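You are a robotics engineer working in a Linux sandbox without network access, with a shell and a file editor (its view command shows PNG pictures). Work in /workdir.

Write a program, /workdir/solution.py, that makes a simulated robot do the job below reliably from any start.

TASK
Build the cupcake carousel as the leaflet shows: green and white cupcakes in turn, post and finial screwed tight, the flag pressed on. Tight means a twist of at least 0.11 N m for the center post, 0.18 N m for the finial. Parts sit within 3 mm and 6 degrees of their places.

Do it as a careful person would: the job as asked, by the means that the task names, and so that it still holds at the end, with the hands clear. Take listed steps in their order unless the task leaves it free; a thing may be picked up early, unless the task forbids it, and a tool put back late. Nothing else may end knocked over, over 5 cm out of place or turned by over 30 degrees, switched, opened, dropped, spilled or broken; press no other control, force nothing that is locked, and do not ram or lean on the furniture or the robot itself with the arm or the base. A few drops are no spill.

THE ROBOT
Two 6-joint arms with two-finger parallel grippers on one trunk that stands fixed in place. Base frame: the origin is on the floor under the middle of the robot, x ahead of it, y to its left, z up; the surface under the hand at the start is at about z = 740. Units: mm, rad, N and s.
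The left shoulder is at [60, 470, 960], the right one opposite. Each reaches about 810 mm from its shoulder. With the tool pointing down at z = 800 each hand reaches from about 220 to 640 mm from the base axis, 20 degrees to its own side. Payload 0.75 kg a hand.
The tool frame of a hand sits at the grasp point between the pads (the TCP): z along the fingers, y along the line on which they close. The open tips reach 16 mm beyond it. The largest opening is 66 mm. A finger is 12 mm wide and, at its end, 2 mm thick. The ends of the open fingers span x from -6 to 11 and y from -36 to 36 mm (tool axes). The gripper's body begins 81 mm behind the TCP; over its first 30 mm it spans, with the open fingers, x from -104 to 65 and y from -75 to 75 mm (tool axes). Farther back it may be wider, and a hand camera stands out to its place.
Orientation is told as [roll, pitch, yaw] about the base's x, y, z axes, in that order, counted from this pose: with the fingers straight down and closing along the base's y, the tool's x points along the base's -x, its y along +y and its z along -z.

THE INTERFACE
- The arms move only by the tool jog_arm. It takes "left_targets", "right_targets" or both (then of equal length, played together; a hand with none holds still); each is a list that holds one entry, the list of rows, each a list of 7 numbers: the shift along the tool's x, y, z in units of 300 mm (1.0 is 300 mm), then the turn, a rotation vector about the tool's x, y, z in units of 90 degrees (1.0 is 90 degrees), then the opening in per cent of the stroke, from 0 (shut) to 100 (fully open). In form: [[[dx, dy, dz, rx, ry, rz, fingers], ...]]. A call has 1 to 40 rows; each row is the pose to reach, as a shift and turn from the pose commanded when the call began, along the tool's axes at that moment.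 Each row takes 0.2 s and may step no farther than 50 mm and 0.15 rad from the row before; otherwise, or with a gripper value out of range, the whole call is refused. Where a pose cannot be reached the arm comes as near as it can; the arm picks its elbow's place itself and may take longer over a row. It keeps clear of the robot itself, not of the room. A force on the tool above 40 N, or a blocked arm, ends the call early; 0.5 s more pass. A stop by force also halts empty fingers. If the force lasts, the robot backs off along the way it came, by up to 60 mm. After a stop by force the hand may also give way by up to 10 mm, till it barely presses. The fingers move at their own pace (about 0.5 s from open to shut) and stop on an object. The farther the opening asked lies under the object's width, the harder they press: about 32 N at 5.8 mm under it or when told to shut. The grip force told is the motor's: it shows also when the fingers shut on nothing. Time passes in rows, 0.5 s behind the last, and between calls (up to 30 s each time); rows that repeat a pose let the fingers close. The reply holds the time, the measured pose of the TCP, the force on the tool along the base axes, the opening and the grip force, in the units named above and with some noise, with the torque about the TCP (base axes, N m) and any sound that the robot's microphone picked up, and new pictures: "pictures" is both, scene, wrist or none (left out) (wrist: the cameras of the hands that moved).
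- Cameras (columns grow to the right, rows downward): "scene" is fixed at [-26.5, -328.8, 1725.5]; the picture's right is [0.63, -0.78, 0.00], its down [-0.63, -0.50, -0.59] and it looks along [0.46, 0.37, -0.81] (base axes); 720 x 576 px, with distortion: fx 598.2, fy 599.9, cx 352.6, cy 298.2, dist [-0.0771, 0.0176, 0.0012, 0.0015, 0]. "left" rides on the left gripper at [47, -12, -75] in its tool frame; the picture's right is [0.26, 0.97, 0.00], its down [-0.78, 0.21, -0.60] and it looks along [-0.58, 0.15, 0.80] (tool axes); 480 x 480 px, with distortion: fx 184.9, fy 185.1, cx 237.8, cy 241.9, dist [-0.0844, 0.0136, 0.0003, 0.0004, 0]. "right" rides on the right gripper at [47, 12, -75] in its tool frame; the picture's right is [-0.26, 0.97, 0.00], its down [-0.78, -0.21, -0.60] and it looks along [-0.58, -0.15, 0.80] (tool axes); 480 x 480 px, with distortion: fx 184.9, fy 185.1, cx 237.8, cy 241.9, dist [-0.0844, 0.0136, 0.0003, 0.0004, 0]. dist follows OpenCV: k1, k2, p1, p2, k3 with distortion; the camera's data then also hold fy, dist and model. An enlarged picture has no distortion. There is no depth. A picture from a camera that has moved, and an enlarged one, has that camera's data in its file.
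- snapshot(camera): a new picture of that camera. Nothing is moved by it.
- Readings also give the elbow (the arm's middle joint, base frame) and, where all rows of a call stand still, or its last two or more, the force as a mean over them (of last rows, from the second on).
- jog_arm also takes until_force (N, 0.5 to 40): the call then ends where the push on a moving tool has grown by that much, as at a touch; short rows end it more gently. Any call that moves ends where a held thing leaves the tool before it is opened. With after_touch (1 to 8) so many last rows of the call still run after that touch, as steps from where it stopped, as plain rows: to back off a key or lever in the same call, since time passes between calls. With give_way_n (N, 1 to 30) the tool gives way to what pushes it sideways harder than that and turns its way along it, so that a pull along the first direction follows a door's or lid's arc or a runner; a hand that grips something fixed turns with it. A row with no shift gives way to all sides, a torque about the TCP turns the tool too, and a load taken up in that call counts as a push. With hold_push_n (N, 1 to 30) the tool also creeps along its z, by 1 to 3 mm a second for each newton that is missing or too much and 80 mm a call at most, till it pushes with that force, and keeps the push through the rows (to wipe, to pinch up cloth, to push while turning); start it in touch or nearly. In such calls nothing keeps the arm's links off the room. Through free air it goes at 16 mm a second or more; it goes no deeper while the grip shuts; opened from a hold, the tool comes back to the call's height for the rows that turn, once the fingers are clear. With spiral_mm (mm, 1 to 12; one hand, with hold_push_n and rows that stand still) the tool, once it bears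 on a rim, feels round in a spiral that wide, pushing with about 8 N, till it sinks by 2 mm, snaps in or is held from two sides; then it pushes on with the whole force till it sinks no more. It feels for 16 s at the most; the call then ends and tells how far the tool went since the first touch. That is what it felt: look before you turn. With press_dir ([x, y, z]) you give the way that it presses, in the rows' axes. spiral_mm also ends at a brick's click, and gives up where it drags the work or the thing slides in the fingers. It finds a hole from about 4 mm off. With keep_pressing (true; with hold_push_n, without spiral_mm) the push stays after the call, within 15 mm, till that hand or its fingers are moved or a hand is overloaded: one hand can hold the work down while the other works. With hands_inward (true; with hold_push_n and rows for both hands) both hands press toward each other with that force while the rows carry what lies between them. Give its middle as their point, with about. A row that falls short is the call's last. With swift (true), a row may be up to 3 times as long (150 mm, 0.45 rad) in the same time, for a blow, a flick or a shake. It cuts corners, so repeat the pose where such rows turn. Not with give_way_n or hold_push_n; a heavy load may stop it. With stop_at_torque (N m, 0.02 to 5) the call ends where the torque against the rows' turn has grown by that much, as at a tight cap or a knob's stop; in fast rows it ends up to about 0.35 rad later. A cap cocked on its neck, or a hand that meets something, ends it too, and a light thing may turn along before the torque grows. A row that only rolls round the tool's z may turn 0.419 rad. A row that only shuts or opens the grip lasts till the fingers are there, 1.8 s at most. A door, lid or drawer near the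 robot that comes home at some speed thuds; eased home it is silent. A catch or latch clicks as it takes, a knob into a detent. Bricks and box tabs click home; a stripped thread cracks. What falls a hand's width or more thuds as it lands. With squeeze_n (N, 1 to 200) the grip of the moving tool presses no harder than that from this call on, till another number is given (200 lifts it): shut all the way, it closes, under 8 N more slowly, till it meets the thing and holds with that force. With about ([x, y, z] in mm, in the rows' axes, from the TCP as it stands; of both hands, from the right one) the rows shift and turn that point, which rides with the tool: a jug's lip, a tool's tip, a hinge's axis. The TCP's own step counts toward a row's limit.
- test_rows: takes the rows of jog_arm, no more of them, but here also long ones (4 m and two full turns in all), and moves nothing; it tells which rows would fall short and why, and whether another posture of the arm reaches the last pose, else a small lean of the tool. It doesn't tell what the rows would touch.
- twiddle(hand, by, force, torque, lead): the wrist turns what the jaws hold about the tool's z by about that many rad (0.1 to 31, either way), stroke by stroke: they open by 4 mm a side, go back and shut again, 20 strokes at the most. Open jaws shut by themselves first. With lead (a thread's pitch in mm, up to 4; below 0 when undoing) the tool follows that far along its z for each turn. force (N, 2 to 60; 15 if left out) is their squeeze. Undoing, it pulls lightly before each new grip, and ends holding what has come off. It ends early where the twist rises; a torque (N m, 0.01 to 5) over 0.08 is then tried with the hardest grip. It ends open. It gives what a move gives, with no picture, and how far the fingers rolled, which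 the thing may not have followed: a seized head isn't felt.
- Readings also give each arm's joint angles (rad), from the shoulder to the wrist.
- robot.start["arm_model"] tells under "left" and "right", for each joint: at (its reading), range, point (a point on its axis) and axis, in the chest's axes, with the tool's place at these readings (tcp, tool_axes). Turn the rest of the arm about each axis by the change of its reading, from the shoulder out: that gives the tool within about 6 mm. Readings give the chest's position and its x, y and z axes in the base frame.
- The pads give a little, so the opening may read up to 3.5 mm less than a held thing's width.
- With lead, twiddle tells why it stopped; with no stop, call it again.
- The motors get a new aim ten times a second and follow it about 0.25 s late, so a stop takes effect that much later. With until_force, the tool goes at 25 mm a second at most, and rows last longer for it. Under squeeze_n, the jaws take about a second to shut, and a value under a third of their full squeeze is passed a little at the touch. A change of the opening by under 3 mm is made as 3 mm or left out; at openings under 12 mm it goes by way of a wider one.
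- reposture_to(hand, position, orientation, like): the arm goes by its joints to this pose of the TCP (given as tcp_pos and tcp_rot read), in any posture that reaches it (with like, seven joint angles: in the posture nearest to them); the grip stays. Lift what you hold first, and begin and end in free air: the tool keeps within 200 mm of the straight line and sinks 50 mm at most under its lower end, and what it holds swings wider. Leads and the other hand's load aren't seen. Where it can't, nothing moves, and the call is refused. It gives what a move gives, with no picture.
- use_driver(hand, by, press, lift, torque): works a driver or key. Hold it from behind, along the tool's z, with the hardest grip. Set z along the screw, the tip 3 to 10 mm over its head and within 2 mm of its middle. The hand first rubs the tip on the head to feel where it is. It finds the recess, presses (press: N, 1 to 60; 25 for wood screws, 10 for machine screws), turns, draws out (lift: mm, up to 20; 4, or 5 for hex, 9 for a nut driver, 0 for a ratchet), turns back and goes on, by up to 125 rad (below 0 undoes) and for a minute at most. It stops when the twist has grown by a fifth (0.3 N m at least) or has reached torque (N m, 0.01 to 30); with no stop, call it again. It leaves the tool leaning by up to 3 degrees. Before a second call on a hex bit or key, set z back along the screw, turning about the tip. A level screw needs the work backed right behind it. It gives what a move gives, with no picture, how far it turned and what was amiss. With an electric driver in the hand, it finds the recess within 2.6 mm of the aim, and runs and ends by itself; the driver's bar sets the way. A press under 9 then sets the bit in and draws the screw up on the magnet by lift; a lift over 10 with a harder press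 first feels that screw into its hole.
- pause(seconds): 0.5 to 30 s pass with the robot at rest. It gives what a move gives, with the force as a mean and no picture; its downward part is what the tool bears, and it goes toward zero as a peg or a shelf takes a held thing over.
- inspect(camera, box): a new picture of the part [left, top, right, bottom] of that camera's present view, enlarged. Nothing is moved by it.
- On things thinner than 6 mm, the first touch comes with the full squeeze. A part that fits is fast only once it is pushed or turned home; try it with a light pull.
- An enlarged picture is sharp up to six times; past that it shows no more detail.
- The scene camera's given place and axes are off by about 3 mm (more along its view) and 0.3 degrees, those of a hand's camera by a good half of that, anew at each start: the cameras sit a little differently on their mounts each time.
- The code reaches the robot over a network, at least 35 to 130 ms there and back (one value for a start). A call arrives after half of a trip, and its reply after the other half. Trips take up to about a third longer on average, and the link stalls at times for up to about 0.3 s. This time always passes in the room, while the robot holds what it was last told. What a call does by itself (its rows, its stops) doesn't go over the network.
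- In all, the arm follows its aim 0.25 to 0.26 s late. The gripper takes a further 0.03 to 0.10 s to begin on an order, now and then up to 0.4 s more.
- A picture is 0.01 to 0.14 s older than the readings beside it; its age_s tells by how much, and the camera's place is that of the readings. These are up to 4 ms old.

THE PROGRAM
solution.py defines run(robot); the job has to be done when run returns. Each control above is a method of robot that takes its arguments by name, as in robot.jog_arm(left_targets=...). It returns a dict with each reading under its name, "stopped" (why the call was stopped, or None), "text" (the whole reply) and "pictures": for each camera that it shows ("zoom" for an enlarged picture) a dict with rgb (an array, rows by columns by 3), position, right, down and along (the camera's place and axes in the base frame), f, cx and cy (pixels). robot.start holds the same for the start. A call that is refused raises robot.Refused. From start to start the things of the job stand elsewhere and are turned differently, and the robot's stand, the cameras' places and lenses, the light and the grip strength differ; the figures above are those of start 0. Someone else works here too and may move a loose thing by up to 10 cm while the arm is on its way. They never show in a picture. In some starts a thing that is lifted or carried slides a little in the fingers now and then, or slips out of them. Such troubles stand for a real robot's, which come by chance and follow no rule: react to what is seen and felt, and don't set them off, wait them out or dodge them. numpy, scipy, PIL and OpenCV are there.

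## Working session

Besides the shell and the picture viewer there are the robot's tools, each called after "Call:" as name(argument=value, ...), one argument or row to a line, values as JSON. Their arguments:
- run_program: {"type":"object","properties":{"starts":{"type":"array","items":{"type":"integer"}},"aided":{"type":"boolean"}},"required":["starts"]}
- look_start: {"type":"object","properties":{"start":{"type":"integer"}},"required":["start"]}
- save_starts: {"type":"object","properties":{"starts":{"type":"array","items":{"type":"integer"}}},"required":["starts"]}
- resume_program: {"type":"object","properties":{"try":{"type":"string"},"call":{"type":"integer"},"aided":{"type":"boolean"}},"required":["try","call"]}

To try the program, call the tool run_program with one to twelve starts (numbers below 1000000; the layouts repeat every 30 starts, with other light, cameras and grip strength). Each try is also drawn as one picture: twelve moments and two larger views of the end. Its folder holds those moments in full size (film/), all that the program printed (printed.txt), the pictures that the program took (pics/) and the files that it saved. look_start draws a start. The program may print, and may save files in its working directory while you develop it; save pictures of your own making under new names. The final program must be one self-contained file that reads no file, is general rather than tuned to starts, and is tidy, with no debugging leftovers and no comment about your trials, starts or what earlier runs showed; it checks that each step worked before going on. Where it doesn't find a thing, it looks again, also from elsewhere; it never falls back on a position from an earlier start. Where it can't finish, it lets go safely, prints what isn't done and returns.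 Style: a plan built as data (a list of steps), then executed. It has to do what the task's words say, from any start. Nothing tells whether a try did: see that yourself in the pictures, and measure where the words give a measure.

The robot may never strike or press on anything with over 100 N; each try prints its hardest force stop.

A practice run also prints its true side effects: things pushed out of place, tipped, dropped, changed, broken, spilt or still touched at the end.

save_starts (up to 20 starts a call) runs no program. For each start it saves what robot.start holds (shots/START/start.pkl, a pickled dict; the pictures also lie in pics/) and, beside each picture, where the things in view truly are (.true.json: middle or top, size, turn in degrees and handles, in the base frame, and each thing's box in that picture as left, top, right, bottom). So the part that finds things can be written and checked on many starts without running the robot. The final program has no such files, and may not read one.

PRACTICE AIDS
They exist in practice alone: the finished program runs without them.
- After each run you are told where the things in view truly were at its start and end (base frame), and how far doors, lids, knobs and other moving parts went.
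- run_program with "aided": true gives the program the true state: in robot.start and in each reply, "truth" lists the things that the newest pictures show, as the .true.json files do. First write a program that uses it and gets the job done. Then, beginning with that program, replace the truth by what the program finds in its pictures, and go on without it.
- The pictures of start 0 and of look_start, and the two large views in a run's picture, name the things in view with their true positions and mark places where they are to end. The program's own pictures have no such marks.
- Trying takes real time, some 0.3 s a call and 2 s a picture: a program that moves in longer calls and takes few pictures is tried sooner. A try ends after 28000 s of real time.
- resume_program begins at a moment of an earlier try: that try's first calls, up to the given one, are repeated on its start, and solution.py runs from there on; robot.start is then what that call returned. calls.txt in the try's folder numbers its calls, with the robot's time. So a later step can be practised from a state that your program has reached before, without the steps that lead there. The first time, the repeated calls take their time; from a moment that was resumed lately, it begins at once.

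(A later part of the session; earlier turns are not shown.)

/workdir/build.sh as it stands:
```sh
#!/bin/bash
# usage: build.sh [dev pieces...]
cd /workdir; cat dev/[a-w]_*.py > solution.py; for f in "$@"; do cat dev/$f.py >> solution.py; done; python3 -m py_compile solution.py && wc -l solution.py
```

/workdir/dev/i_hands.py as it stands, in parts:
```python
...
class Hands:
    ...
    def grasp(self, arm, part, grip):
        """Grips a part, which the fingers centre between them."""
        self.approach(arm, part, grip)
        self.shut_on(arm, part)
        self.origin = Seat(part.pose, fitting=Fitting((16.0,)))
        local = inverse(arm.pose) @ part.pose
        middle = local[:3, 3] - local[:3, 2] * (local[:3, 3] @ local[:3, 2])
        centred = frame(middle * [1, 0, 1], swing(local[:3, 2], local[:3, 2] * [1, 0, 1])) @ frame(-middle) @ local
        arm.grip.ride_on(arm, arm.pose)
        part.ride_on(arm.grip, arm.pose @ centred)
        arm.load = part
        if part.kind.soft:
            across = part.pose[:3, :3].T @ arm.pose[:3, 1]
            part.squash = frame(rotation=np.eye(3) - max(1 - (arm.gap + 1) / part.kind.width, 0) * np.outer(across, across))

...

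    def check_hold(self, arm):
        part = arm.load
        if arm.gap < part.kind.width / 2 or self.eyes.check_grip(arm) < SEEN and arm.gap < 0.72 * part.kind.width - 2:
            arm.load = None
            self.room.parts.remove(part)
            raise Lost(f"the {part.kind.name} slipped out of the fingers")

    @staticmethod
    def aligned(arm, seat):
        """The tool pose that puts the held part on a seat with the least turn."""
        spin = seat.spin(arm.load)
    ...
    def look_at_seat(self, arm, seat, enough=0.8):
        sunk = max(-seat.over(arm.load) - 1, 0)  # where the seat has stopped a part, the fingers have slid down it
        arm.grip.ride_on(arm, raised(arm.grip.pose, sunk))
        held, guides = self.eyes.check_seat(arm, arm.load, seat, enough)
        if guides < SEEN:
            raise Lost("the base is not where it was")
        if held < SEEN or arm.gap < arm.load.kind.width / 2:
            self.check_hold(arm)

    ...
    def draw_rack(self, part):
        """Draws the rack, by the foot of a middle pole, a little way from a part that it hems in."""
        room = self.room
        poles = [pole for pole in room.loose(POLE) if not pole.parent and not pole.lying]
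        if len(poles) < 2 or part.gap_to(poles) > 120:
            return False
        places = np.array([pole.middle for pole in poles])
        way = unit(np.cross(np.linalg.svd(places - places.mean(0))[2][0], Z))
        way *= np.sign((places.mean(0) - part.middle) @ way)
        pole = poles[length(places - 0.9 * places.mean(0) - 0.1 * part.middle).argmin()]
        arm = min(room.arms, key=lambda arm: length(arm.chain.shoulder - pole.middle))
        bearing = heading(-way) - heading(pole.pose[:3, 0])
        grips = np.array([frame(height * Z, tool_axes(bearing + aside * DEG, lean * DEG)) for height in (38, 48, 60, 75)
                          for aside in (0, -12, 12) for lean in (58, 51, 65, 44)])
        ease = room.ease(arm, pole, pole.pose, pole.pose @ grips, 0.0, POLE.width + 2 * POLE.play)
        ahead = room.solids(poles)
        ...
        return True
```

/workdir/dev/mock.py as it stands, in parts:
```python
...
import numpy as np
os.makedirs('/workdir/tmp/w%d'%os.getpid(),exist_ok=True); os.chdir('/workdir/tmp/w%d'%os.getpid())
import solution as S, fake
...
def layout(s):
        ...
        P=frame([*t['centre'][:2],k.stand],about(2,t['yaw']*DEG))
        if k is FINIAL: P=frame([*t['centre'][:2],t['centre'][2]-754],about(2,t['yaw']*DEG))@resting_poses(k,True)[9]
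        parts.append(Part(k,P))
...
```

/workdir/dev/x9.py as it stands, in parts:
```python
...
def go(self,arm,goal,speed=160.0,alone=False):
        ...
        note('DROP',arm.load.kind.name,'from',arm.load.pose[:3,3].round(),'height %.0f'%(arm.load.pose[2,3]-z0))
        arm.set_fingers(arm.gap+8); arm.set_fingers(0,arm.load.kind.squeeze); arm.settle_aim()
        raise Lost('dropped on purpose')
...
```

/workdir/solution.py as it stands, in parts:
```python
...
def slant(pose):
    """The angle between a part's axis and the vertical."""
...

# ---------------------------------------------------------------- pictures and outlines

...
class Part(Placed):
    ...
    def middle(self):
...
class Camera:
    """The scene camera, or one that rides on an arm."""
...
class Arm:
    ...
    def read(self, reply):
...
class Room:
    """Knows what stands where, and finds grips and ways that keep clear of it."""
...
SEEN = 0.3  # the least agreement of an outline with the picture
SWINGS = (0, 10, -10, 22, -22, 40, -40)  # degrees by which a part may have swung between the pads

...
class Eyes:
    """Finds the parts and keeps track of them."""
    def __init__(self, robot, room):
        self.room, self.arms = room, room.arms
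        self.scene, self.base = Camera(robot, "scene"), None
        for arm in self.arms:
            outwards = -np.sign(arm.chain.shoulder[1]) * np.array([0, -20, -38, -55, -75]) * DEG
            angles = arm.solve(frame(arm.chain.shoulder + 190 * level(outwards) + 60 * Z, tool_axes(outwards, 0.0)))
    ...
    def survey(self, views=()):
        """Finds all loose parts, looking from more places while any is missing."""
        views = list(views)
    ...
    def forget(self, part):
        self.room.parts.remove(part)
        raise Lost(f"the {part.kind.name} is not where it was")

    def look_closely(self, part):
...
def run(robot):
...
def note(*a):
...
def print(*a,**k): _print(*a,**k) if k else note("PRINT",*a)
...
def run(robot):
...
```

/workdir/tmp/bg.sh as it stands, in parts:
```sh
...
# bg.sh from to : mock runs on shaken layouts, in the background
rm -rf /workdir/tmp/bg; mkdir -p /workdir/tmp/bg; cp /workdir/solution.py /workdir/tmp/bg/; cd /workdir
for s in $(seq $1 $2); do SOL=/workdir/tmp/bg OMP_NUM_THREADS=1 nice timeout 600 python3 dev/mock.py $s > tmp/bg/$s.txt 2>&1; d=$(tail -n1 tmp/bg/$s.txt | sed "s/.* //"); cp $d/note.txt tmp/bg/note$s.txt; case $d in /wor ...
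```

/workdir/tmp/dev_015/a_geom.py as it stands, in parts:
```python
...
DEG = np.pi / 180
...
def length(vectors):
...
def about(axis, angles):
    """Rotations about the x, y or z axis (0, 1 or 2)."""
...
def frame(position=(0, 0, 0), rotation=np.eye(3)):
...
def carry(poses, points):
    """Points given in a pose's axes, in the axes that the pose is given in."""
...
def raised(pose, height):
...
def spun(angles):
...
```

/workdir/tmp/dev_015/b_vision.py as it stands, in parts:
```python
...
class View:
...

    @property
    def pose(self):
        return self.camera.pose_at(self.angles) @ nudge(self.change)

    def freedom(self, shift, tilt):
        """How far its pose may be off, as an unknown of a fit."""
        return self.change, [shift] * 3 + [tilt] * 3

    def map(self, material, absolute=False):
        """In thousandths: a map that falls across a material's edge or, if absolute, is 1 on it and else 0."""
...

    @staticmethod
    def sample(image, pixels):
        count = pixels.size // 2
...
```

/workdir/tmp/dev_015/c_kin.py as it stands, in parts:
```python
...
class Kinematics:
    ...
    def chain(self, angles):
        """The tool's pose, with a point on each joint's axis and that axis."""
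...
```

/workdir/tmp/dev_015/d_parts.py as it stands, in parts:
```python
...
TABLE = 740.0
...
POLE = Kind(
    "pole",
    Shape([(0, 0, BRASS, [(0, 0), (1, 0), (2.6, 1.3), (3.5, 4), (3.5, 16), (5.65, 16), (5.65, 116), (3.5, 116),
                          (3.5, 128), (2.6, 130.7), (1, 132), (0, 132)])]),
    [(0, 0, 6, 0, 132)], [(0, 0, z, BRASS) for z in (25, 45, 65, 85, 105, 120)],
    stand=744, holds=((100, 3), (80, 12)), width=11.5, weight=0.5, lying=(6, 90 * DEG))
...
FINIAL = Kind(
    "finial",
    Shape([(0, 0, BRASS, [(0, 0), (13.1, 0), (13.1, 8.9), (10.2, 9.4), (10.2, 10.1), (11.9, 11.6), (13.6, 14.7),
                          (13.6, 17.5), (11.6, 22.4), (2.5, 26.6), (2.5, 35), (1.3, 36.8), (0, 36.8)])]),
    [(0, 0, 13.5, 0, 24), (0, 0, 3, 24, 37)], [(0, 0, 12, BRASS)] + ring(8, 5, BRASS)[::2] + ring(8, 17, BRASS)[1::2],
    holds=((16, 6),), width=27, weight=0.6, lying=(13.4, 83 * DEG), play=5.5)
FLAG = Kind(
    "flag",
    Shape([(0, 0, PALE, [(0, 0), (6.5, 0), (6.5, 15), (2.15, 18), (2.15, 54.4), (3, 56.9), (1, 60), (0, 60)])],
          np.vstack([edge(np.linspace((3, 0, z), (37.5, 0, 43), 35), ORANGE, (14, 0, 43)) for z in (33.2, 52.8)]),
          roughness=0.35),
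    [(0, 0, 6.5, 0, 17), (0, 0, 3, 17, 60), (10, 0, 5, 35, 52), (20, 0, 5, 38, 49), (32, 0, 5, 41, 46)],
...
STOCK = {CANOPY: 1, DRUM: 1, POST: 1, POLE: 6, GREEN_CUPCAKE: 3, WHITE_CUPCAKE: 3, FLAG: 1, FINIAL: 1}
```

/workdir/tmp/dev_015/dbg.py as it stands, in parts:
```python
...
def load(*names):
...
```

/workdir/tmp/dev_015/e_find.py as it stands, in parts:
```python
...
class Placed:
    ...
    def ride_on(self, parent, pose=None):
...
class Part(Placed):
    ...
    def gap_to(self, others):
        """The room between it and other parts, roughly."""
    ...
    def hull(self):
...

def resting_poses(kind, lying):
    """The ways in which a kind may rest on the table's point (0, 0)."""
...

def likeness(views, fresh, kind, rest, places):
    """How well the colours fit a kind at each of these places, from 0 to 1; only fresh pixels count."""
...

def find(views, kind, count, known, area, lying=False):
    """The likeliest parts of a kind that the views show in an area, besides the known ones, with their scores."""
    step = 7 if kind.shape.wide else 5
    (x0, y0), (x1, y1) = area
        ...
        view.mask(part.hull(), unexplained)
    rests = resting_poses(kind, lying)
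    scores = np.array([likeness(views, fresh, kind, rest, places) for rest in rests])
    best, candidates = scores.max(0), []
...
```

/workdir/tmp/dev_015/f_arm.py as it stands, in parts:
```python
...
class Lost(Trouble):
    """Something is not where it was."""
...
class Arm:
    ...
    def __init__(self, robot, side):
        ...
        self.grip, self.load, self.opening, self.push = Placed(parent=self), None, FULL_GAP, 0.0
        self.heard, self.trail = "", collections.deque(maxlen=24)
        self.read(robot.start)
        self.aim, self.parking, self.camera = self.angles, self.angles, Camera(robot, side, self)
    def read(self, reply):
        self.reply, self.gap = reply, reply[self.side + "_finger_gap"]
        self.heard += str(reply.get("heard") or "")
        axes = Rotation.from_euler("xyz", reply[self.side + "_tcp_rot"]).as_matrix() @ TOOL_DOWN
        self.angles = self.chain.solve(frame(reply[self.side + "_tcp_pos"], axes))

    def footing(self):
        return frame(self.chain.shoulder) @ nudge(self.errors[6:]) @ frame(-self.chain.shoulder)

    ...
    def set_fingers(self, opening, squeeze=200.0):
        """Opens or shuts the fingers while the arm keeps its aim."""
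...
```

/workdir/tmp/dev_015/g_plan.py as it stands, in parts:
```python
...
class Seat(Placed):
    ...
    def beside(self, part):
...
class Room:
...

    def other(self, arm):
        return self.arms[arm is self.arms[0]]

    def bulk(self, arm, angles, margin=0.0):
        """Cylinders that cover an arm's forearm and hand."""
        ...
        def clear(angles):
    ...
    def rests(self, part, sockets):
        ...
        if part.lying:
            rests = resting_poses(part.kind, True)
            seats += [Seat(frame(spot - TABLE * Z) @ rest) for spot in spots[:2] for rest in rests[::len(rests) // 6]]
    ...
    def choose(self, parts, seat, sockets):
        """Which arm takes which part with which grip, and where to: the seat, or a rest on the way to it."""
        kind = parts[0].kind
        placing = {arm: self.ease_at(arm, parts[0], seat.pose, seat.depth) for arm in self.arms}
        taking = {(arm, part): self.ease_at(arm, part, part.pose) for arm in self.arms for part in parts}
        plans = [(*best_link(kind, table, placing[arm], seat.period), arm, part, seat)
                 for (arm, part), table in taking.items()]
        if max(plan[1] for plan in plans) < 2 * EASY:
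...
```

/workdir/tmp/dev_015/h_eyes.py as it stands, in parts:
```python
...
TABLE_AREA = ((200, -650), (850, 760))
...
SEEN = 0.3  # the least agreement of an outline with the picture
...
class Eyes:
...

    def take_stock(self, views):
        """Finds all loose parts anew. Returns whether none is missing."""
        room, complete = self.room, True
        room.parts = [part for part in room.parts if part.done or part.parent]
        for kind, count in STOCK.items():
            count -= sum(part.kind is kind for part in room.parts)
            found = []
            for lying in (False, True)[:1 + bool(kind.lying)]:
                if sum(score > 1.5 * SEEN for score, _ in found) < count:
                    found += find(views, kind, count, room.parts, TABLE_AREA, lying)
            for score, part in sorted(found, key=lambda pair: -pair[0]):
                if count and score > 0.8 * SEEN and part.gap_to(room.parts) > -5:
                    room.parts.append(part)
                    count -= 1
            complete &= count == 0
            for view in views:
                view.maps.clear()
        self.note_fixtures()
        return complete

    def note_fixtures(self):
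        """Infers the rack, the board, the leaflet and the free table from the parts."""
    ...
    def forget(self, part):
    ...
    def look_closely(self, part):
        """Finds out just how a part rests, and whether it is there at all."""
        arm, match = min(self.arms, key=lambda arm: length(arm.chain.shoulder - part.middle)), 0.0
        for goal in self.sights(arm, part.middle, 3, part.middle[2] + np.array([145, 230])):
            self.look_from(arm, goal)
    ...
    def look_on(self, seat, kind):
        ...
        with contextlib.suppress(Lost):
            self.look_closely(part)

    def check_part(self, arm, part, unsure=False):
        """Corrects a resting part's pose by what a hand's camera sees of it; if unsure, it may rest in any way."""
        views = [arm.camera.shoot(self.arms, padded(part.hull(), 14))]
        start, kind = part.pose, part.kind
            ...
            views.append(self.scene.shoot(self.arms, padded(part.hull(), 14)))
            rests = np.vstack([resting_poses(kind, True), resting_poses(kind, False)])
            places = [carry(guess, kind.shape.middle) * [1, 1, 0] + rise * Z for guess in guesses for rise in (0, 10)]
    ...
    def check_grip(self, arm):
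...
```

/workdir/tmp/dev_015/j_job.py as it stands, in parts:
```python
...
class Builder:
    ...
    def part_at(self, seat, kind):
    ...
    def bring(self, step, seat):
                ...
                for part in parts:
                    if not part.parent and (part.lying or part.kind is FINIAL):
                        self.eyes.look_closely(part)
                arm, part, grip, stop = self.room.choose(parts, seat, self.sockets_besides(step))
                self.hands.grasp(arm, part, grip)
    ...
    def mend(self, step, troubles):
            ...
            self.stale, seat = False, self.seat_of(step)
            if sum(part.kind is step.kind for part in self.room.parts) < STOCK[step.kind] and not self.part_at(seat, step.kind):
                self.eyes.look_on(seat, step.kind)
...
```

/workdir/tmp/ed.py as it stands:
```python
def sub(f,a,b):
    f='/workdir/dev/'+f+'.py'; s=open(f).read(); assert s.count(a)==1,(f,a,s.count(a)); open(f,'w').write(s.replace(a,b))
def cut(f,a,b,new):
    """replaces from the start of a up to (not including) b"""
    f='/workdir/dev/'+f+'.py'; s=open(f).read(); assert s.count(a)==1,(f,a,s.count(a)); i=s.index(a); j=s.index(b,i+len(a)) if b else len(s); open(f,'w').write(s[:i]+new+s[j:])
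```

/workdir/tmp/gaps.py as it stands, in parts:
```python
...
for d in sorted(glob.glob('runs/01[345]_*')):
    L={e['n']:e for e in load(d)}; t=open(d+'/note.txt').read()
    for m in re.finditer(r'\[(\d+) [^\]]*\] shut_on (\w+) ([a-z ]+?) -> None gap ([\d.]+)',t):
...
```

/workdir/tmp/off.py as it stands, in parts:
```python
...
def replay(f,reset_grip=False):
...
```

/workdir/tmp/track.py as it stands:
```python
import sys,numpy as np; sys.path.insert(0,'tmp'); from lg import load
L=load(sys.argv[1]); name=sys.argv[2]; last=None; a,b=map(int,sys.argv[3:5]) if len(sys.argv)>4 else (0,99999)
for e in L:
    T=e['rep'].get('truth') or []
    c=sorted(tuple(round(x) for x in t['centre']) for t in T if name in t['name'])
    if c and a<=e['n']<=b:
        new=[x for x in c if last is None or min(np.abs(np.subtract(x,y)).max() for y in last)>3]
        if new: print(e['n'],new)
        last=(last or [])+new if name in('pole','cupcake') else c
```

```bash
cd /workdir; cat > tmp/e9.py <<'E'
import sys; sys.path.insert(0,'/workdir/tmp')
from ed import *
# 1 slips
sub('f_arm','''        self.heard, self.trail = "", collections.deque(maxlen=24)
''','''        self.heard, self.slipped, self.trail = "", False, collections.deque(maxlen=24)
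''')
sub('f_arm','''        self.heard += str(reply.get("heard") or "")
''','''        self.heard += str(reply.get("heard") or "")
        self.slipped |= "left the tool" in str(reply.get("stopped"))
''')
sub('f_arm','''    def footing(self):
''','''    @property
    def emptied(self):
        """Whether its load has left the fingers."""
        return self.slipped or self.gap < self.load.kind.width / 2

    def footing(self):
''')
sub('i_hands','''        arm.load = part
        if part.kind.soft''','''        arm.load, arm.slipped = part, False
        if part.kind.soft''')
cut('i_hands','''    def check_hold(self, arm):''','''    @staticmethod
    def aligned''','''    def check_hold(self, arm):
        """Checks that a part is still held. If not, opens the fingers, as it may have come to rest between them."""
        part = arm.load
        if arm.emptied or self.eyes.check_grip(arm) < SEEN and arm.gap < 0.72 * part.kind.width - 2:
            arm.load = None
            self.room.let_fall(part)
            arm.set_fingers(part.kind.width + 2 * part.kind.play)
            raise Lost(f"the {part.kind.name} slipped out of the fingers")

''')
sub('i_hands','''        if held < SEEN or arm.gap < arm.load.kind.width / 2:''','''        if held < SEEN or arm.emptied:''')
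sub('g_plan','''    def other(self, arm):
''','''    def missing(self, kind):
        return STOCK[kind] - sum(part.kind is kind for part in self.parts)

    def let_fall(self, part):
        """Takes a part to have fallen straight down, till it is seen again."""
        others = [other for other in self.parts if other is not part]
        part.ride_on(None)
        while part.hull()[:, 2].min() > TABLE + 5 and part.gap_to(others) > 0:
            part.ride_on(None, raised(part.pose, -5.0))

    def other(self, arm):
''')
# 2 resting poses
cut('e_find','''def resting_poses(kind, lying):''','''def likeness''','''def standing_poses(kind, height):
    count = {0: 1, 60 * DEG: 8}.get(kind.period, 18)
    return spun(np.arange(count) * kind.period / count) @ frame(Z * height)


def lying_poses(kind, rise=0.0, slopes=(0.0,)):
    height, tilt = kind.lying
    count = 12 if kind.shape.radius < 40 else 36
    sides = spun(np.array([90, -90] if kind is FLAG else [0]) * DEG)
    return np.vstack([spun(np.arange(count) * 2 * np.pi / count) @ frame(Z * (TABLE + height + rise), about(1, tilt + slope))
                      @ frame(-kind.shape.middle) @ side for slope in slopes for side in sides])


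def stray_poses(kind):
    """Groups of the ways in which a part that has fallen may rest over the point (0, 0), the likeliest first."""
    groups = []
    if kind.lying and kind.shape.radius > 40:
        propped = lying_poses(kind, 13, np.array([13, -13]) / kind.shape.radius)
        groups += [lying_poses(kind), propped, lying_poses(kind, 20)]
    elif kind.lying:
        groups += [lying_poses(kind), lying_poses(kind, 10)]
    return groups + [standing_poses(kind, TABLE + rise) for rise in (0, 20) if abs(TABLE + rise - kind.stand) > 8]


''')
sub('e_find','''def find(views, kind, count, known, area, lying=False):
    """The likeliest parts of a kind that the views show in an area, besides the known ones, with their scores."""
''','''def find(views, kind, count, known, area, rests=None):
    """The likeliest parts of a kind that the views show in an area, besides the known ones, with their scores.

    They rest in one of the given ways, or else stand as that kind waits.
    """
''')
sub('e_find','''    rests = resting_poses(kind, lying)
''','''    rests = standing_poses(kind, kind.stand) if rests is None else rests
''')
sub('g_plan','''resting_poses(part.kind, True)''','''lying_poses(part.kind)''')
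sub('h_eyes','''np.vstack([resting_poses(kind, True), resting_poses(kind, False)])''','''np.vstack([lying_poses(kind), standing_poses(kind, kind.stand)])''')
# 3 two passes
cut('h_eyes','''    def take_stock(self, views):''','''    def note_fixtures''','''    def take_stock(self, views):
        """Finds all loose parts anew, first those that plainly stand as they wait. Returns whether none is missing."""
        room = self.room
        room.parts = [part for part in room.parts if part.done or part.parent]
        for strays, kind in itertools.product((False, True), STOCK):
            found, count = [], room.missing(kind)
            for rests in [None, *stray_poses(kind)] if strays else [None]:
                if sum(score > 1.5 * SEEN for score, _ in found) < count:
                    found += find(views, kind, count, room.parts, TABLE_AREA, rests)
            for score, part in sorted(found, key=lambda pair: -pair[0]):
                if room.missing(kind) and score > (0.8 if strays else 1.5) * SEEN and part.gap_to(room.parts) > -5:
                    room.parts.append(part)
            for view in views:
                view.maps.clear()
        self.note_fixtures()
        return not any(map(room.missing, STOCK))

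''')
sub('j_job','''            if sum(part.kind is step.kind for part in self.room.parts) < STOCK[step.kind] and not self.part_at(seat, step.kind):''',
'''            if self.room.missing(step.kind) and not self.part_at(seat, step.kind):''')
# 4, 5
sub('j_job','''                    if not part.parent and (part.lying or part.kind is FINIAL):
                        self.eyes.look_closely(part)
''','''                    if not part.parent and (part.lying or part.kind is FINIAL or part.kind is FLAG and self.room.whim):
                        self.eyes.look_closely(part)
''')
sub('h_eyes','''        arm, match = min(self.arms, key=lambda arm: length(arm.chain.shoulder - part.middle)), 0.0
''','''        arm, match = self.room.nearest_arm(part), 0.0
''')
sub('i_hands','''        arm = min(room.arms, key=lambda arm: length(arm.chain.shoulder - pole.middle))
''','''        arm = room.nearest_arm(pole)
''')
sub('g_plan','''    def bulk(self, arm''','''    def nearest_arm(self, part):
        return min(self.arms, key=lambda arm: length(arm.chain.shoulder - part.middle))

    def bulk(self, arm''')
sub('g_plan','''        kind = parts[0].kind
        placing =''','''        kind = parts[0].kind
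        for part in parts:  # a pole's ends are alike; the nearer one is taken for its top
            if kind is POLE and part.lying and part.pose[:3, 2] @ (self.nearest_arm(part).chain.shoulder - part.middle) < 0:
                part.ride_on(None, part.pose @ frame(2 * kind.shape.middle, about(0, np.pi)))
        placing =''')
# 6
sub('h_eyes','''            self.look_closely(part)

    def check_part''','''            self.look_closely(part)
            if seat.beside(part) > 7:
                self.forget(part)

    def check_part''')
E
python3 tmp/e9.py && sed -i 's/resting_poses(k,True)\[9\]/lying_poses(k)[9]/' dev/mock.py && sed -i 's/arm.settle_aim()$/arm.settle_aim(); arm.slipped=True/' dev/x9.py && grep -n slipped dev/x9.py; grep -n "middle\|radius" dev/b_vision.py | head -20; grep -n "resting_poses" dev/*.py
```

```text
16:        arm.set_fingers(arm.gap+8); arm.set_fingers(0,arm.load.kind.squeeze); arm.settle_aim(); arm.slipped=True
9:    """Turned pieces (x, y, material, [(radius, height), ...]) and marks drawn on them, true to so many mm."""
23:        self.middle = Z * np.average((z0 + z1) / 2, weights=(z1 - z0) * (r0 * r0 + r0 * r1 + r1 * r1))
24:        self.radius, self.wide = np.hypot(r0.max(), np.abs(z0 - self.middle[2]).max()), r0.max() > 50
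46:        def spread(table, spans, middles, least):
47:            counts = np.clip(np.round(spans / (spacing * length(middles - eye))), least, 150).astype(int)
200:                middle = carry(other_pose, other.middle)
201:                near = np.flatnonzero(keep & (length(np.cross(beside, middle)) < other.radius))
```

```bash
cd /workdir; ./build.sh && cp solution.py tmp/newsol.py; cat > tmp/replay.py <<'E'
# replays a run with its own program and tries the present take_stock on the same views
import sys,os,pickle,importlib.util,numpy as np,cv2,time,types,json
d=os.path.abspath(sys.argv[1]); limit=int(sys.argv[2]) if len(sys.argv)>2 else 99
sys.path.insert(0,'/workdir/tmp'); import lg
L=lg.load(d); w='/workdir/tmp/r%d'%os.getpid(); os.makedirs(w,exist_ok=True); os.chdir(w)
def mod(n,p):
    s=importlib.util.spec_from_file_location(n,p); m=importlib.util.module_from_spec(s); sys.modules[n]=m; s.loader.exec_module(m); return m
O=mod('old',d+'/solution.py'); N=mod('new','/workdir/tmp/newsol.py')
class Done(BaseException): pass
def withpics(e):
    r=dict(e['rep'])
    if r.get('pictures'): r['pictures']={c:{**p,'rgb':cv2.imread('%s/pics/%03d_%s.png'%(d,e['n']+(e['n']>0),c))[...,::-1].copy()} for c,p in r['pictures'].items()}
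    return r
class R:
    class Refused(Exception): pass
    def __init__(s): s.start=withpics(L[0]); s.n=0
    def __getattr__(s,name):
        def call(**kw):
            s.n+=1
            if s.n>=len(L) or L[s.n]['name']!=name: print('DIVERGED',s.n,flush=True); os._exit(0)
            return withpics(L[s.n])
        return call
K={k.name:k for k in [N.BASE,*N.STOCK]}; calls=[0]; total=open(d+'/note.txt').read().count('take_stock')
old=O.Eyes.take_stock
def show(parts,scores=None):
    return {(p.kind.name[:7],*p.middle.round().astype(int).tolist(),int(N.slant(p.pose)/N.DEG)):p for p in parts if not p.done and not p.parent}
def ts(self,views):
    room=N.Room(self.room.arms); room.parts=[]
    for p in self.room.parts:
        if p.done or p.parent: q=N.Part(K[p.kind.name],p.pose); q.done=True; room.parts.append(q)
    e=types.SimpleNamespace(room=room,note_fixtures=lambda:None); S={}
    f=N.find
    def find(*a):
        r=f(*a); S.update({p:s for s,p in r}); return r
    N.find=find; t=time.time(); ok=N.Eyes.take_stock(e,views); t=time.time()-t; N.find=f
    t0=time.time(); r=old(self,views); t0=time.time()-t0; a,b=show(self.room.parts),show(room.parts)
    same=lambda k,ks: any(k[0]==j[0] and np.abs(np.subtract(k[1:4],j[1:4])).max()<4 and abs(k[4]-j[4])<20 for j in ks)
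    print(os.path.basename(d),'call',O.REC.n,'views',len(views),'old',r,'%.0fs'%t0,'new',ok,'%.0fs'%t,'| only old',[k for k in a if not same(k,b)],'| only new',[(*k,round(S[b[k]],2)) for k in b if not same(k,a)],'| weak',[(k[0],round(S[p],2)) for k,p in b.items() if S[p]<0.45],flush=True)
    calls[0]+=1
    if calls[0]>=min(limit,total): os._exit(0)
    return r
O.Eyes.take_stock=ts
O.run(R())
E
time timeout 500 python3 tmp/replay.py runs/016_start94 3 2>&1 | cut -c1-330
```

```text
2039 solution.py
[ WARN:0@1.153] global loadsave.cpp:275 findDecoder imread_('/workdir/runs/016_start94/pics/015_left.png'): can't open/read file: check file path/integrity
crash
steps done 0 t 15.1
real	0m1.427s
user	0m1.451s
sys	0m0.099s
```

```bash
cd /workdir; ls runs/016_start94/pics | grep png | head -24 | tr '\n' ' '; head -20 runs/016_start94/calls.txt | cut -c1-100; python3 - <<'E'
import sys; sys.path.insert(0,'/workdir/tmp'); import lg,glob
L=lg.load('/workdir/runs/016_start94'); print([(e['n'],list(e['rep']['pictures'])) for e in L if e['rep'].get('pictures')][:20]); print(sum(len(e['rep'].get('pictures') or []) for e in L), len(glob.glob('/workdir/runs/016_start94/pics/*.png')))
E
```

```text
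000_left.png 000_right.png 000_scene.png 006_zoom.png 007_zoom.png 008_zoom.png 009_zoom.png 010_zoom.png 012_left.png 013_zoom.png 016_left.png 018_left.png 019_zoom.png 022_left.png 023_zoom.png 025_left.png 026_zoom.png 029_left.png 030_zoom.png 032_left.png 033_zoom.png 036_left.png 039_left.png 040_zoom.png 1 0.8 s reposture_to
2 1.6 s reposture_to
3 3.9 s jog_arm
4 8.7 s jog_arm
5 8.8 s inspect
6 9.4 s inspect
7 9.5 s inspect
8 9.6 s inspect
9 9.7 s inspect
10 12.6 s jog_arm
11 12.6 s snapshot
12 12.7 s inspect
13 15.1 s jog_arm
14 15.1 s snapshot
15 18.1 s jog_arm
16 18.2 s snapshot
17 18.4 s inspect
18 21.4 s jog_arm
19 21.4 s snapshot
20 21.5 s inspect
[(0, ['scene', 'right', 'left']), (5, ['zoom']), (6, ['zoom']), (7, ['zoom']), (8, ['zoom']), (9, ['zoom']), (11, ['left']), (12, ['zoom']), (14, ['left']), (16, ['left']), (17, ['zoom']), (19, ['left']), (20, ['zoom']), (22, ['left']), (23, ['zoom']), (25, ['left']), (26, ['zoom']), (28, ['left']), (29, ['zoom']), (31, ['left'])]
161 161
```

```bash
cd /workdir; python3 - <<'E'
s=open('tmp/replay.py').read()
s=s.replace("""cv2.imread('%s/pics/%03d_%s.png'%(d,e['n']+(e['n']>0),c))""","""cv2.imread(d+'/pics/'+(PN[e['n']] if e['n'] else '000_%s.png'%c))""")
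s=s.replace("def withpics","""PN=dict(zip([e['n'] for e in L[1:] if e['rep'].get('pictures')],sorted([f for f in os.listdir(d+'/pics') if f.endswith('png') and f[:4]!='000_'],key=lambda f:int(f.split('_')[0]))))
def withpics""")
open('tmp/replay.py','w').write(s)
E
time timeout 550 python3 tmp/replay.py runs/016_start94 3 2>&1 | cut -c1-330
```

```text
016_start94 call 61 views 22 old True 11s new True 13s | only old [] | only new [] | weak []
016_start94 call 87 views 7 old False 11s new False 17s | only old [('white c', 686, 131, 760, 102), ('finial', 283, -351, 752, 84)] | only new [('white c', 699, 133, 770, 103, np.float64(0.3)), ('finial', 283, -356, 763, 83, np.float64(0.44))] | weak [('white c', np.float64(0.3)), ('finial', np.float64(0.44))]
016_start94 call 101 views 15 old False 18s new True 21s | only old [] | only new [('white c', 746, -83, 772, 103, np.float64(0.26))] | weak [('white c', np.float64(0.3)), ('white c', np.float64(0.26))]
real	1m39.365s
user	1m39.320s
sys	0m0.315s
```

```bash
cd /workdir; python3 - <<'E'
s=open('tmp/replay.py').read()
a=s.index("    same=lambda"); b=s.index("    calls[0]+=1")
s=s[:a]+"""    T=[t for e in L[max(O.REC.n-25,0) if calls[0] else 30:O.REC.n+1] for t in e['rep'].get('truth') or []]
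    def off(k,p):
        c=[np.subtract(t['centre'],p.middle) for t in T if p.kind.name.split()[-1] in t['name']]
        return min(c,key=N.length).round().astype(int).tolist() if c else [0,0,0]
    def bad(D,rm): return [(k[0],k[1:],off(k,p),round(float(S.get(p,0)),2)) for k,p in D.items() if p.kind.name!='flag' and N.length(np.array(off(k,p)))>7.5 or p.kind.name=='flag' and (k[4]>20 or S.get(p,1)<.45)],[n[:7] for n,k in K.items() if k in N.STOCK and sum(p.kind.name==n for p in rm.parts)<N.STOCK[k]]
    print(os.path.basename(d)[4:],O.REC.n,'v%d'%len(views),'OLD',*bad(a,self.room),'NEW %.0fs'%t,*bad(b,room),'weak',[(k[0],round(float(S[p]),2)) for k,p in b.items() if S[p]<0.45],flush=True)
    if os.environ.get('DUMP'): pass
"""+s[b:]
open('tmp/replay.py','w').write(s)
E
(timeout 280 python3 tmp/replay.py runs/016_start94 4 > tmp/rp94.txt 2>&1 &) ; timeout 280 python3 tmp/replay.py runs/016_start96 4 2>&1 | cut -c1-400; sleep 5; cut -c1-400 tmp/rp94.txt; python3 tmp/track.py runs/016_start94 post 60 130 | head; grep -E "DROP|PRINT" runs/016_start9[46]/note.txt | cut -c1-150 | head -30
```

```text
start96 62 v22 OLD [('center ', (355, -125, 831, 0), [-3, -1, 11], 0.0)] [] NEW 10s [('center ', (355, -125, 831, 0), [-3, -1, 11], 0.79)] [] weak []
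DIVERGED 96
start94 61 v22 OLD [('center ', (331, -177, 831, 0), [-2, -1, 11], 0.0)] [] NEW 14s [('center ', (331, -177, 831, 0), [-2, -1, 11], 0.77)] [] weak []
60 [(329, -178, 842)]
69 [(326, -178, 873)]
72 [(327, -180, 842)]
103 [(509, 14, 855)]
107 [(497, 22, 854)]
111 [(496, 24, 849)]
125 [(417, -148, 916)]
126 [(421, -78, 764)]
runs/016_start94/note.txt:[71 121s r176 c22] DROP center post from [ 326. -177.  780.] height 32
runs/016_start94/note.txt:[74 125s r179 c22] PRINT Trying again: dropped on purpose.
runs/016_start94/note.txt:[115 213s r321 c55] PRINT Trying again: the center post slipped out of the fingers.
runs/016_start94/note.txt:[139 275s r404 c70] PRINT Trying again: the center post is not where it was.
runs/016_start94/note.txt:[163 341s r504 c89] PRINT Trying again: the center post is not where it was.
runs/016_start94/note.txt:[188 412s r590 c106] PRINT Trying again: the center post is not where it was.
runs/016_start94/note.txt:[212 476s r683 c121] PRINT Trying again: the center post is not where it was.
runs/016_start94/note.txt:[236 536s r775 c137] PRINT Trying again: the center post is not where it was.
runs/016_start94/note.txt:[260 596s r835 c150] PRINT Trying again: the center post is not where it was.
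runs/016_start94/note.txt:[284 655s r920 c169] PRINT Trying again: the center post is not where it was.
runs/016_start94/note.txt:[308 718s r999 c187] PRINT Trying again: the center post is not where it was.
runs/016_start94/note.txt:[308 718s r999 c187] PRINT FAILED STEP center post the center post is not where it was
runs/016_start94/note.txt:[310 724s r1002 c187] PRINT Giving up: dev.
runs/016_start94/note.txt:[312 726s r1003 c187] PRINT Not done: center post, drum, green cupcake, white cupcake, white cupcake, green cupcake, green c
runs/016_start96/note.txt:[73 121s r168 c20] DROP center post from [475.  15. 788.] height 40
runs/016_start96/note.txt:[76 125s r171 c20] PRINT Trying again: dropped on purpose.
runs/016_start96/note.txt:[76 125s r171 c20] PRINT Trying again: the center post slipped out of the fingers.
runs/016_start96/note.txt:[107 207s r283 c48] PRINT Trying again: the center post is not where it was.
runs/016_start96/note.txt:[137 296s r409 c79] PRINT Trying again: the center post is not where it was.
runs/016_start96/note.txt:[167 379s r551 c110] PRINT Trying again: the center post is not where it was.
runs/016_start96/note.txt:[197 470s r698 c142] PRINT Trying again: the center post is not where it was.
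runs/016_start96/note.txt:[227 561s r840 c174] PRINT Trying again: the center post is not where it was.
runs/016_start96/note.txt:[257 644s r963 c203] PRINT Trying again: the center post is not where it was.
runs/016_start96/note.txt:[287 735s r1085 c234] PRINT Trying again: the center post is not where it was.
runs/016_start96/note.txt:[317 820s r1199 c266] PRINT Trying again: the center post is not where it was.
runs/016_start96/note.txt:[317 820s r1199 c266] PRINT FAILED STEP center post the center post is not where it was
runs/016_start96/note.txt:[319 829s r1203 c267] PRINT Giving up: dev.
runs/016_start96/note.txt:[321 831s r1205 c267] PRINT Not done: center post, drum, green cupcake, white cupcake, white cupcake, green cupcake, green c
```

```bash
cd /workdir; python3 - <<'E'
s=open('tmp/replay.py').read()
a=s.index("            s.n+=1"); b=s.index("        return call")
s=s[:a]+"""            pic=lambda nm: nm in('snapshot','inspect')
            if s.n+1>=len(L): print('END',flush=True); os._exit(0)
            if not pic(name) and pic(L[s.n+1]['name']): return s.last
            s.n+=1
            while pic(name) and not pic(L[s.n]['name']):
                s.last=L[s.n]['rep']; s.n+=1
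                for a in O.ARMS: a.read(s.last)
            if pic(name) and (L[s.n]['name']!=name or L[s.n]['kw']['camera']!=kw['camera']): print('DIVERGED',s.n,flush=True); os._exit(0)
            O.REC.n=s.n
            if not pic(name): s.last=L[s.n]['rep']
            return withpics(L[s.n])
"""+s[b:]
s=s.replace("c=[np.subtract(t['centre'],p.middle) for","c=[np.subtract(t['centre'],N.carry(p.pose,p.kind.shape.middle+11*N.Z*(p.kind.name=='center post'))) for")
s=s.replace("O.run(R())","O.run(R()); print(open('note.txt').read()[-600:])")
open('tmp/replay.py','w').write(s)
E
(timeout 280 python3 tmp/replay.py runs/016_start94 4 > tmp/rp94.txt 2>&1 &) ; timeout 280 python3 tmp/replay.py runs/016_start96 3 2>&1 | cut -c1-400; sleep 20; cut -c1-400 tmp/rp94.txt; python3 tmp/track.py runs/016_start96 post 60 130 | head
```

```text
start96 62 v22 OLD [] [] NEW 17s [] [] weak []
start96 98 v11 OLD [('center ', (678, 517, 753, 89), [-321, -375, 186], 0.0), ('pole', (634, 310, 748, 89), [-18, 5, 62], 0.0), ('pole', (650, 349, 739, 95), [-26, 5, 71], 0.0)] [] NEW 29s [] [] weak [('center ', 0.44)]
start96 128 v11 OLD [('center ', (680, 506, 756, 86), [-309, -471, 12], 0.0), ('pole', (701, 553, 745, 89), [-63, -120, 65], 0.0)] [] NEW 22s [] [] weak []
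start94 61 v22 OLD [] [] NEW 21s [] [] weak []
start94 87 v7 OLD [('white c', (686, 131, 760, 102), [-89, 109, 6], 0.0), ('finial', (283, -351, 752, 84), [4, -8, 2], 0.0)] ['white c'] NEW 25s [('white c', (699, 133, 770, 103), [-102, 107, -4], 0.3), ('finial', (283, -356, 763, 83), [4, -3, -9], 0.44)] ['white c'] weak [('white c', 0.3), ('finial', 0.44)]
start94 101 v15 OLD [('white c', (686, 131, 760, 101), [-89, 109, 6], 0.0)] ['white c'] NEW 34s [('white c', (686, 131, 760, 101), [-89, 109, 6], 0.3), ('white c', (746, -83, 772, 103), [-149, 323, -6], 0.26)] [] weak [('white c', 0.3), ('white c', 0.26)]
'white c', (746, -83, 772, 103), [-149, 323, -6], 0.26)] [] weak [('white c', 0.3), ('white c', 0.26)]
start94 137 v11 OLD [('center ', (419, -106, 831, 0), [2, 28, -67], 0.0)] [] NEW 33s [('center ', (421, -96, 774, 85), [0, 18, -10], 0.54)] [] weak []
60 [(352, -126, 842)]
70 [(352, -128, 874)]
73 [(476, 17, 881)]
74 [(476, 28, 858)]
75 [(471, 25, 859)]
77 [(353, 132, 939)]
78 [(373, 46, 768)]
```

```bash
cd /workdir; cat > tmp/e10.py <<'E'
import sys; sys.path.insert(0,'/workdir/tmp')
from ed import *
cut('h_eyes','''    def take_stock(self, views):''','''    def note_fixtures''','''    def take_stock(self, views):
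        """Finds all loose parts anew, first those that plainly stand as they wait. Returns whether all are plain."""
        room, plain = self.room, True
        room.parts = [part for part in room.parts if part.done or part.parent]
        for strays, kind in itertools.product((False, True), STOCK):
            found, count = [], room.missing(kind)
            for rank, rests in enumerate([None, *stray_poses(kind)] if strays else [None]):
                if sum(score > PLAIN for score, _ in found) < count:
                    found += [(score - 0.02 * rank, part) for score, part in find(views, kind, count, room.parts, TABLE_AREA, rests)]
            for score, part in sorted(found, key=lambda pair: -pair[0]):
                likely = strays and score > 0.8 * SEEN and part.gap_to(self.phantoms[kind]) > 0
                if room.missing(kind) and (score > PLAIN or likely) and part.gap_to(room.parts) > -5:
                    room.parts.append(part)
                    plain &= score > PLAIN
            for view in views:
                view.maps.clear()
        self.note_fixtures()
        return plain and not any(map(room.missing, STOCK))

''')
sub('h_eyes','''SWINGS =''','''PLAIN = 0.45  # the score from which a find is beyond doubt
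SWINGS =''')
sub('h_eyes','''        self.scene, self.base = Camera(robot, "scene"), None
''','''        self.scene, self.base = Camera(robot, "scene"), None
        self.phantoms = collections.defaultdict(list)  # by kind, the parts that turned out not to be there
''')
sub('h_eyes','''        self.room.parts.remove(part)
        raise Lost''','''        self.room.parts.remove(part)
        self.phantoms[part.kind].append(part)
        raise Lost''')
sub('h_eyes','''looking from more places while any is missing''','''looking from more places while any is missing or in doubt''')
E
python3 tmp/e10.py; ./build.sh && cp solution.py tmp/newsol.py; sed -i 's/note_fixtures=lambda:None)/note_fixtures=lambda:None,phantoms=N.collections.defaultdict(list))/' tmp/replay.py
cat > tmp/rp.sh <<'E'
#!/bin/bash
cd /workdir; printf '%s\n' "$@" | xargs -P2 -I{} sh -c 'OMP_NUM_THREADS=1 OPENBLAS_NUM_THREADS=1 timeout 900 python3 tmp/replay.py runs/{} 6 > tmp/rp_{}.txt 2>&1'; rm -rf tmp/r[0-9]*; echo done > tmp/rp_done
E
chmod +x tmp/rp.sh; rm -f tmp/rp_done; (nohup tmp/rp.sh $(ls runs | grep -E "^01[56]_") >/dev/null 2>&1 &)
```

```text
2044 solution.py
```

```bash
cd /workdir; sleep 570; cat tmp/rp_01*.txt | cut -c1-300
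```

```text
start40 61 v22 OLD [] [] NEW 9s [] [] weak []
start45 60 v22 OLD [] [] NEW 16s [] [] weak [('finial', 0.39)]
start47 61 v22 OLD [] [] NEW 10s [] [] weak []
start47 413 v11 OLD [] [] NEW 4s [] [] weak []
start60 61 v22 OLD [] [] NEW 10s [] [] weak []
start60 391 v11 OLD [] [] NEW 5s [] [] weak []
start61 62 v22 OLD [] [] NEW 10s [] [] weak []
start61 449 v11 OLD [('pole', (666, 599, 741, 93), [-86, -229, 69], 0.0)] [] NEW 7s [] [] weak []
start61 532 v11 OLD [] [] NEW 5s [] [] weak []
start63 61 v22 OLD [('finial', (285, -250, 752, 0), [-8, 0, 1], 0.0)] [] NEW 9s [('finial', (285, -250, 752, 0), [-8, 0, 1], 0.46)] [] weak []
start63 642 v11 OLD [] [] NEW 5s [] [] weak []
start65 61 v22 OLD [] [] NEW 10s [] [] weak []
start65 406 v11 OLD [] [] NEW 11s [] [] weak [('finial', 0.43)]
start67 62 v22 OLD [('canopy', (592, -228, 769, 0), [-8, 1, 5], 0.0), ('center ', (360, -40, 831, 0), [-8, 1, 0], 0.0), ('pole', (572, 426, 810, 0), [-8, 1, 0], 0.0), ('pole', (564, 466, 810, 0), [-8, 0, 0], 0.0), ('pole', (580, 387, 810, 0), [-9, 1, 0], 0.0), ('pole', (587, 347, 810, 0), [-8, 2, 0]
start67 389 v11 OLD [('canopy', (592, -228, 769, 0), [-8, 1, 5], 0.0), ('pole', (580, 386, 810, 0), [-9, 2, 0], 0.0), ('pole', (572, 426, 810, 0), [-8, 1, 0], 0.0), ('pole', (587, 347, 810, 0), [-8, 2, 0], 0.0), ('pole', (565, 466, 810, 0), [-9, 0, 0], 0.0), ('pole', (557, 504, 810, 0), [-9, 2, 0], 
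start67 655 v11 OLD [('canopy', (569, -173, 769, 0), [-7, 2, 5], 0.0)] [] NEW 9s [('canopy', (569, -173, 769, 0), [-7, 2, 5], 0.94)] [] weak [('finial', 0.38)]
start69 62 v22 OLD [] [] NEW 9s [] [] weak []
start69 623 v11 OLD [] [] NEW 6s [] [] weak []
start71 62 v22 OLD [('green c', (279, 325, 762, 0), [7, -1, 4], 0.0), ('green c', (655, 412, 762, 0), [7, -2, 4], 0.0), ('white c', (352, 471, 762, 0), [8, -1, 4], 0.0), ('finial', (399, -204, 752, 0), [9, 3, 2], 0.0)] [] NEW 10s [('green c', (279, 325, 762, 0), [7, -1, 4], 0.86), ('green c', (655, 
start74 62 v22 OLD [('finial', (327, -44, 752, 83), [3, 8, 2], 0.0)] [] NEW 16s [] [] weak []
start78 62 v22 OLD [('finial', (462, -523, 753, 83), [-8, 2, 1], 0.0)] [] NEW 13s [('finial', (462, -523, 753, 83), [-8, 2, 1], 0.51)] [] weak []
start102 62 v22 OLD [('pole', (549, 319, 810, 0), [-7, 3, 0], 0.0), ('pole', (530, 354, 810, 0), [-7, 3, 0], 0.0), ('green c', (708, 332, 762, 0), [-8, 2, 4], 0.0), ('green c', (411, 225, 762, 0), [-7, 2, 4], 0.0), ('white c', (409, 413, 762, 0), [-8, 2, 4], 0.0), ('white c', (322, 258, 762, 0), [-7
start102 83 v17 OLD [('canopy', (614, -288, 769, 0), [-6, 2, 5], 0.0), ('pole', (531, 355, 810, 0), [-8, 2, 0], 0.0), ('pole', (606, 213, 810, 0), [-7, 3, 0], 0.0), ('pole', (549, 319, 810, 0), [-7, 3, 0], 0.0), ('pole', (512, 390, 810, 0), [-8, 2, 0], 0.0), ('green c', (708, 332, 762, 0), [-8, 2, 4
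start102 120 v11 OLD [('pole', (549, 319, 810, 0), [-7, 3, 0], 0.0), ('green c', (708, 332, 762, 0), [-8, 2, 4], 0.0), ('green c', (411, 224, 762, 0), [-7, 3, 4], 0.0), ('white c', (400, 529, 762, 0), [-8, 2, 4], 0.0), ('white c', (323, 257, 762, 0), [-8, 2, 4], 0.0), ('white c', (409, 413, 762, 0),
start102 145 v17 OLD [('center ', (583, 382, 744, 93), [-29, -471, 20], 0.0), ('pole', (549, 319, 810, 0), [-7, 3, 0], 0.0), ('pole', (530, 354, 810, 0), [-7, 3, 0], 0.0), ('pole', (583, 233, 810, 0), [-3, 18, 0], 0.0), ('green c', (708, 332, 762, 0), [-8, 2, 4], 0.0), ('green c', (411, 225, 762, 0)
start103 61 v22 OLD [('white c', (723, -61, 759, 103), [-100, 259, 7], 0.0), ('finial', (286, -234, 758, 81), [-11, 2, 6], 0.0)] ['drum'] NEW 46s [('white c', (723, -61, 759, 103), [-100, 259, 7], 0.31), ('finial', (285, -235, 764, 77), [-10, 3, 0], 0.5)] ['drum'] weak [('white c', 0.31)]
start103 82 v17 OLD [('drum', (402, 432, 767, 88), [-116, -875, 33], 0.0), ('white c', (722, -60, 757, 104), [-99, 258, 9], 0.0), ('finial', (285, -235, 762, 76), [-10, 3, 2], 0.0)] ['green c'] NEW 35s [('white c', (722, -60, 757, 104), [-99, 258, 9], 0.32), ('finial', (285, -235, 762, 76), [-10, 3,
```

```bash
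cd /workdir; grep -E "take_stock|PRINT|DROP|>> attempt" runs/016_start103/note.txt | cut -c1-420 | head -24; ls runs/016_start103/pics/*.png | head -45 | tail -42 | tr '\n' ' ' | sed 's,runs/016_start103/pics/,,g'; python3 dev/mont.py 3 520 runs/016_start103/pics/000_scene.png runs/016_start103/pics/00[789]_zoom.png runs/016_start103/pics/000_left.png runs/016_start103/pics/000_right.png
```

```text
[61 77s r189 c33] take_stock [22] -> False [('bas', 449, 51), ('can', 545, -271), ('cen', 288, -188), ('pol', 539, 335), ('pol', 538, 375), ('pol', 538, 415), ('pol', 540, 295), ('pol', 541, 255), ('pol', 542, 215), ('gre', 413, 373), ('gre', 627, 198), ('gre', 398, 490), ('whi', 293, 151), ('whi', 290, 42), ('whi', 745, -64), ('fla', 326, -325), ('fin', 278, -243)]
[82 150s r277 c57] take_stock [17] -> False [('bas', 449, 51), ('can', 545, -271), ('dru', 395, 492), ('cen', 288, -188), ('pol', 538, 375), ('pol', 537, 415), ('pol', 539, 335), ('pol', 541, 255), ('pol', 540, 295), ('pol', 542, 215), ('gre', 628, 198), ('whi', 293, 151), ('whi', 290, 42), ('whi', 701, -53), ('fla', 326, -326), ('fin', 293, -244)]
[107 214s r350 c72] take_stock [17] -> True [('bas', 449, 51), ('can', 546, -272), ('dru', 289, -442), ('cen', 288, -188), ('pol', 539, 335), ('pol', 537, 415), ('pol', 538, 375), ('pol', 540, 295), ('pol', 542, 255), ('pol', 542, 215), ('gre', 628, 198), ('gre', 414, 373), ('gre', 398, 489), ('whi', 294, 151), ('whi', 290, 41), ('whi', 703, -68), ('fla', 326, -326), ('fin', 290, -247)]
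[107 214s r350 c72] >> attempt center post0
[117 248s r374 c74] DROP center post from [384. -51. 806.] height 58
[120 253s r377 c74] PRINT Trying again: dropped on purpose.
[120 253s r377 c74] PRINT Trying again: the center post slipped out of the fingers.
[142 297s r495 c102] take_stock [11] -> False [('bas', 449, 51), ('can', 545, -271), ('dru', 414, 376), ('cen', 302, 12), ('pol', 539, 335), ('pol', 538, 375), ('pol', 538, 415), ('pol', 540, 295), ('pol', 542, 215), ('pol', 541, 255), ('gre', 627, 198), ('whi', 293, 151), ('whi', 290, 42), ('whi', 712, -30), ('fla', 325, -326), ('fin', 296, -242)]
[167 370s r567 c120] take_stock [17] -> True [('bas', 448, 51), ('can', 546, -271), ('dru', 289, -442), ('cen', 296, 9), ('pol', 537, 415), ('pol', 539, 336), ('pol', 538, 375), ('pol', 540, 296), ('pol', 541, 255), ('pol', 542, 215), ('gre', 627, 198), ('gre', 413, 373), ('gre', 398, 489), ('whi', 290, 41), ('whi', 293, 151), ('whi', 712, -30), ('fla', 325, -326), ('fin', 296, -244)]
[167 370s r567 c120] >> attempt center post0
[170 392s r605 c128] PRINT Trying again: no hand can bring a center post to its place.
[191 438s r726 c153] take_stock [11] -> False [('bas', 448, 51), ('can', 545, -271), ('dru', 411, 373), ('cen', 292, 5), ('pol', 537, 415), ('pol', 538, 375), ('pol', 539, 335), ('pol', 540, 295), ('pol', 541, 255), ('pol', 542, 215), ('gre', 627, 198), ('whi', 293, 151), ('whi', 289, 41), ('whi', 712, -30), ('fla', 325, -326), ('fin', 296, -241)]
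[216 506s r836 c178] take_stock [17] -> True [('bas', 448, 51), ('can', 545, -272), ('dru', 289, -442), ('cen', 296, 9), ('pol', 539, 336), ('pol', 536, 415), ('pol', 538, 375), ('pol', 540, 295), ('pol', 541, 255), ('pol', 545, 332), ('gre', 627, 198), ('gre', 413, 373), ('gre', 398, 490), ('whi', 290, 41), ('whi', 293, 151), ('whi', 762, -71), ('fla', 325, -325), ('fin', 295, -240)]
[216 506s r836 c178] >> attempt center post0
[391 828s r1142 c200] >> attempt drum1
[435 896s r1210 c204] >> attempt green cupcake2
[464 953s r1275 c211] >> attempt white cupcake3
[473 970s r1304 c218] PRINT Trying again: the white cupcake is not where it was.
[495 1013s r1363 c234] take_stock [11] -> True [('bas', 448, 51), ('dru', 448, 51), ('cen', 448, 50), ('gre', 516, 50), ('can', 545, -271), ('pol', 538, 375), ('pol', 537, 415), ('pol', 539, 335), ('pol', 540, 295), ('pol', 541, 255), ('pol', 542, 215), ('gre', 412, 373), ('gre', 627, 198), ('whi', 290, 41), ('whi', 293, 151), ('whi', 641, 350), ('fla', 325, -326), ('fin', 295, -245)]
[495 1013s r1363 c234] >> attempt white cupcake3
[519 1062s r1408 c238] >> attempt white cupcake4
[530 1084s r1426 c239] DROP white cupcake from [336. 138. 803.] height 63
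[533 1091s r1430 c239] PRINT Trying again: dropped on purpose.
[533 1091s r1430 c239] PRINT Trying again: the white cupcake slipped out of the fingers.
006_zoom.png 007_zoom.png 008_zoom.png 009_zoom.png 010_zoom.png 013_left.png 015_left.png 016_zoom.png 019_left.png 020_zoom.png 022_left.png 023_zoom.png 026_left.png 028_left.png 029_zoom.png 032_left.png 033_zoom.png 035_left.png 036_zoom.png 039_left.png 040_zoom.png 044_right.png 045_zoom.png 047_right.png 048_zoom.png 051_right.png 052_zoom.png 054_right.png 057_right.png 058_zoom.png 060_right.png 061_zoom.png 064_right.png 066_right.png 067_zoom.png 070_right.png 071_zoom.png 075_left.png 077_left.png 080_left.png 083_left.png 087_right.png 
```

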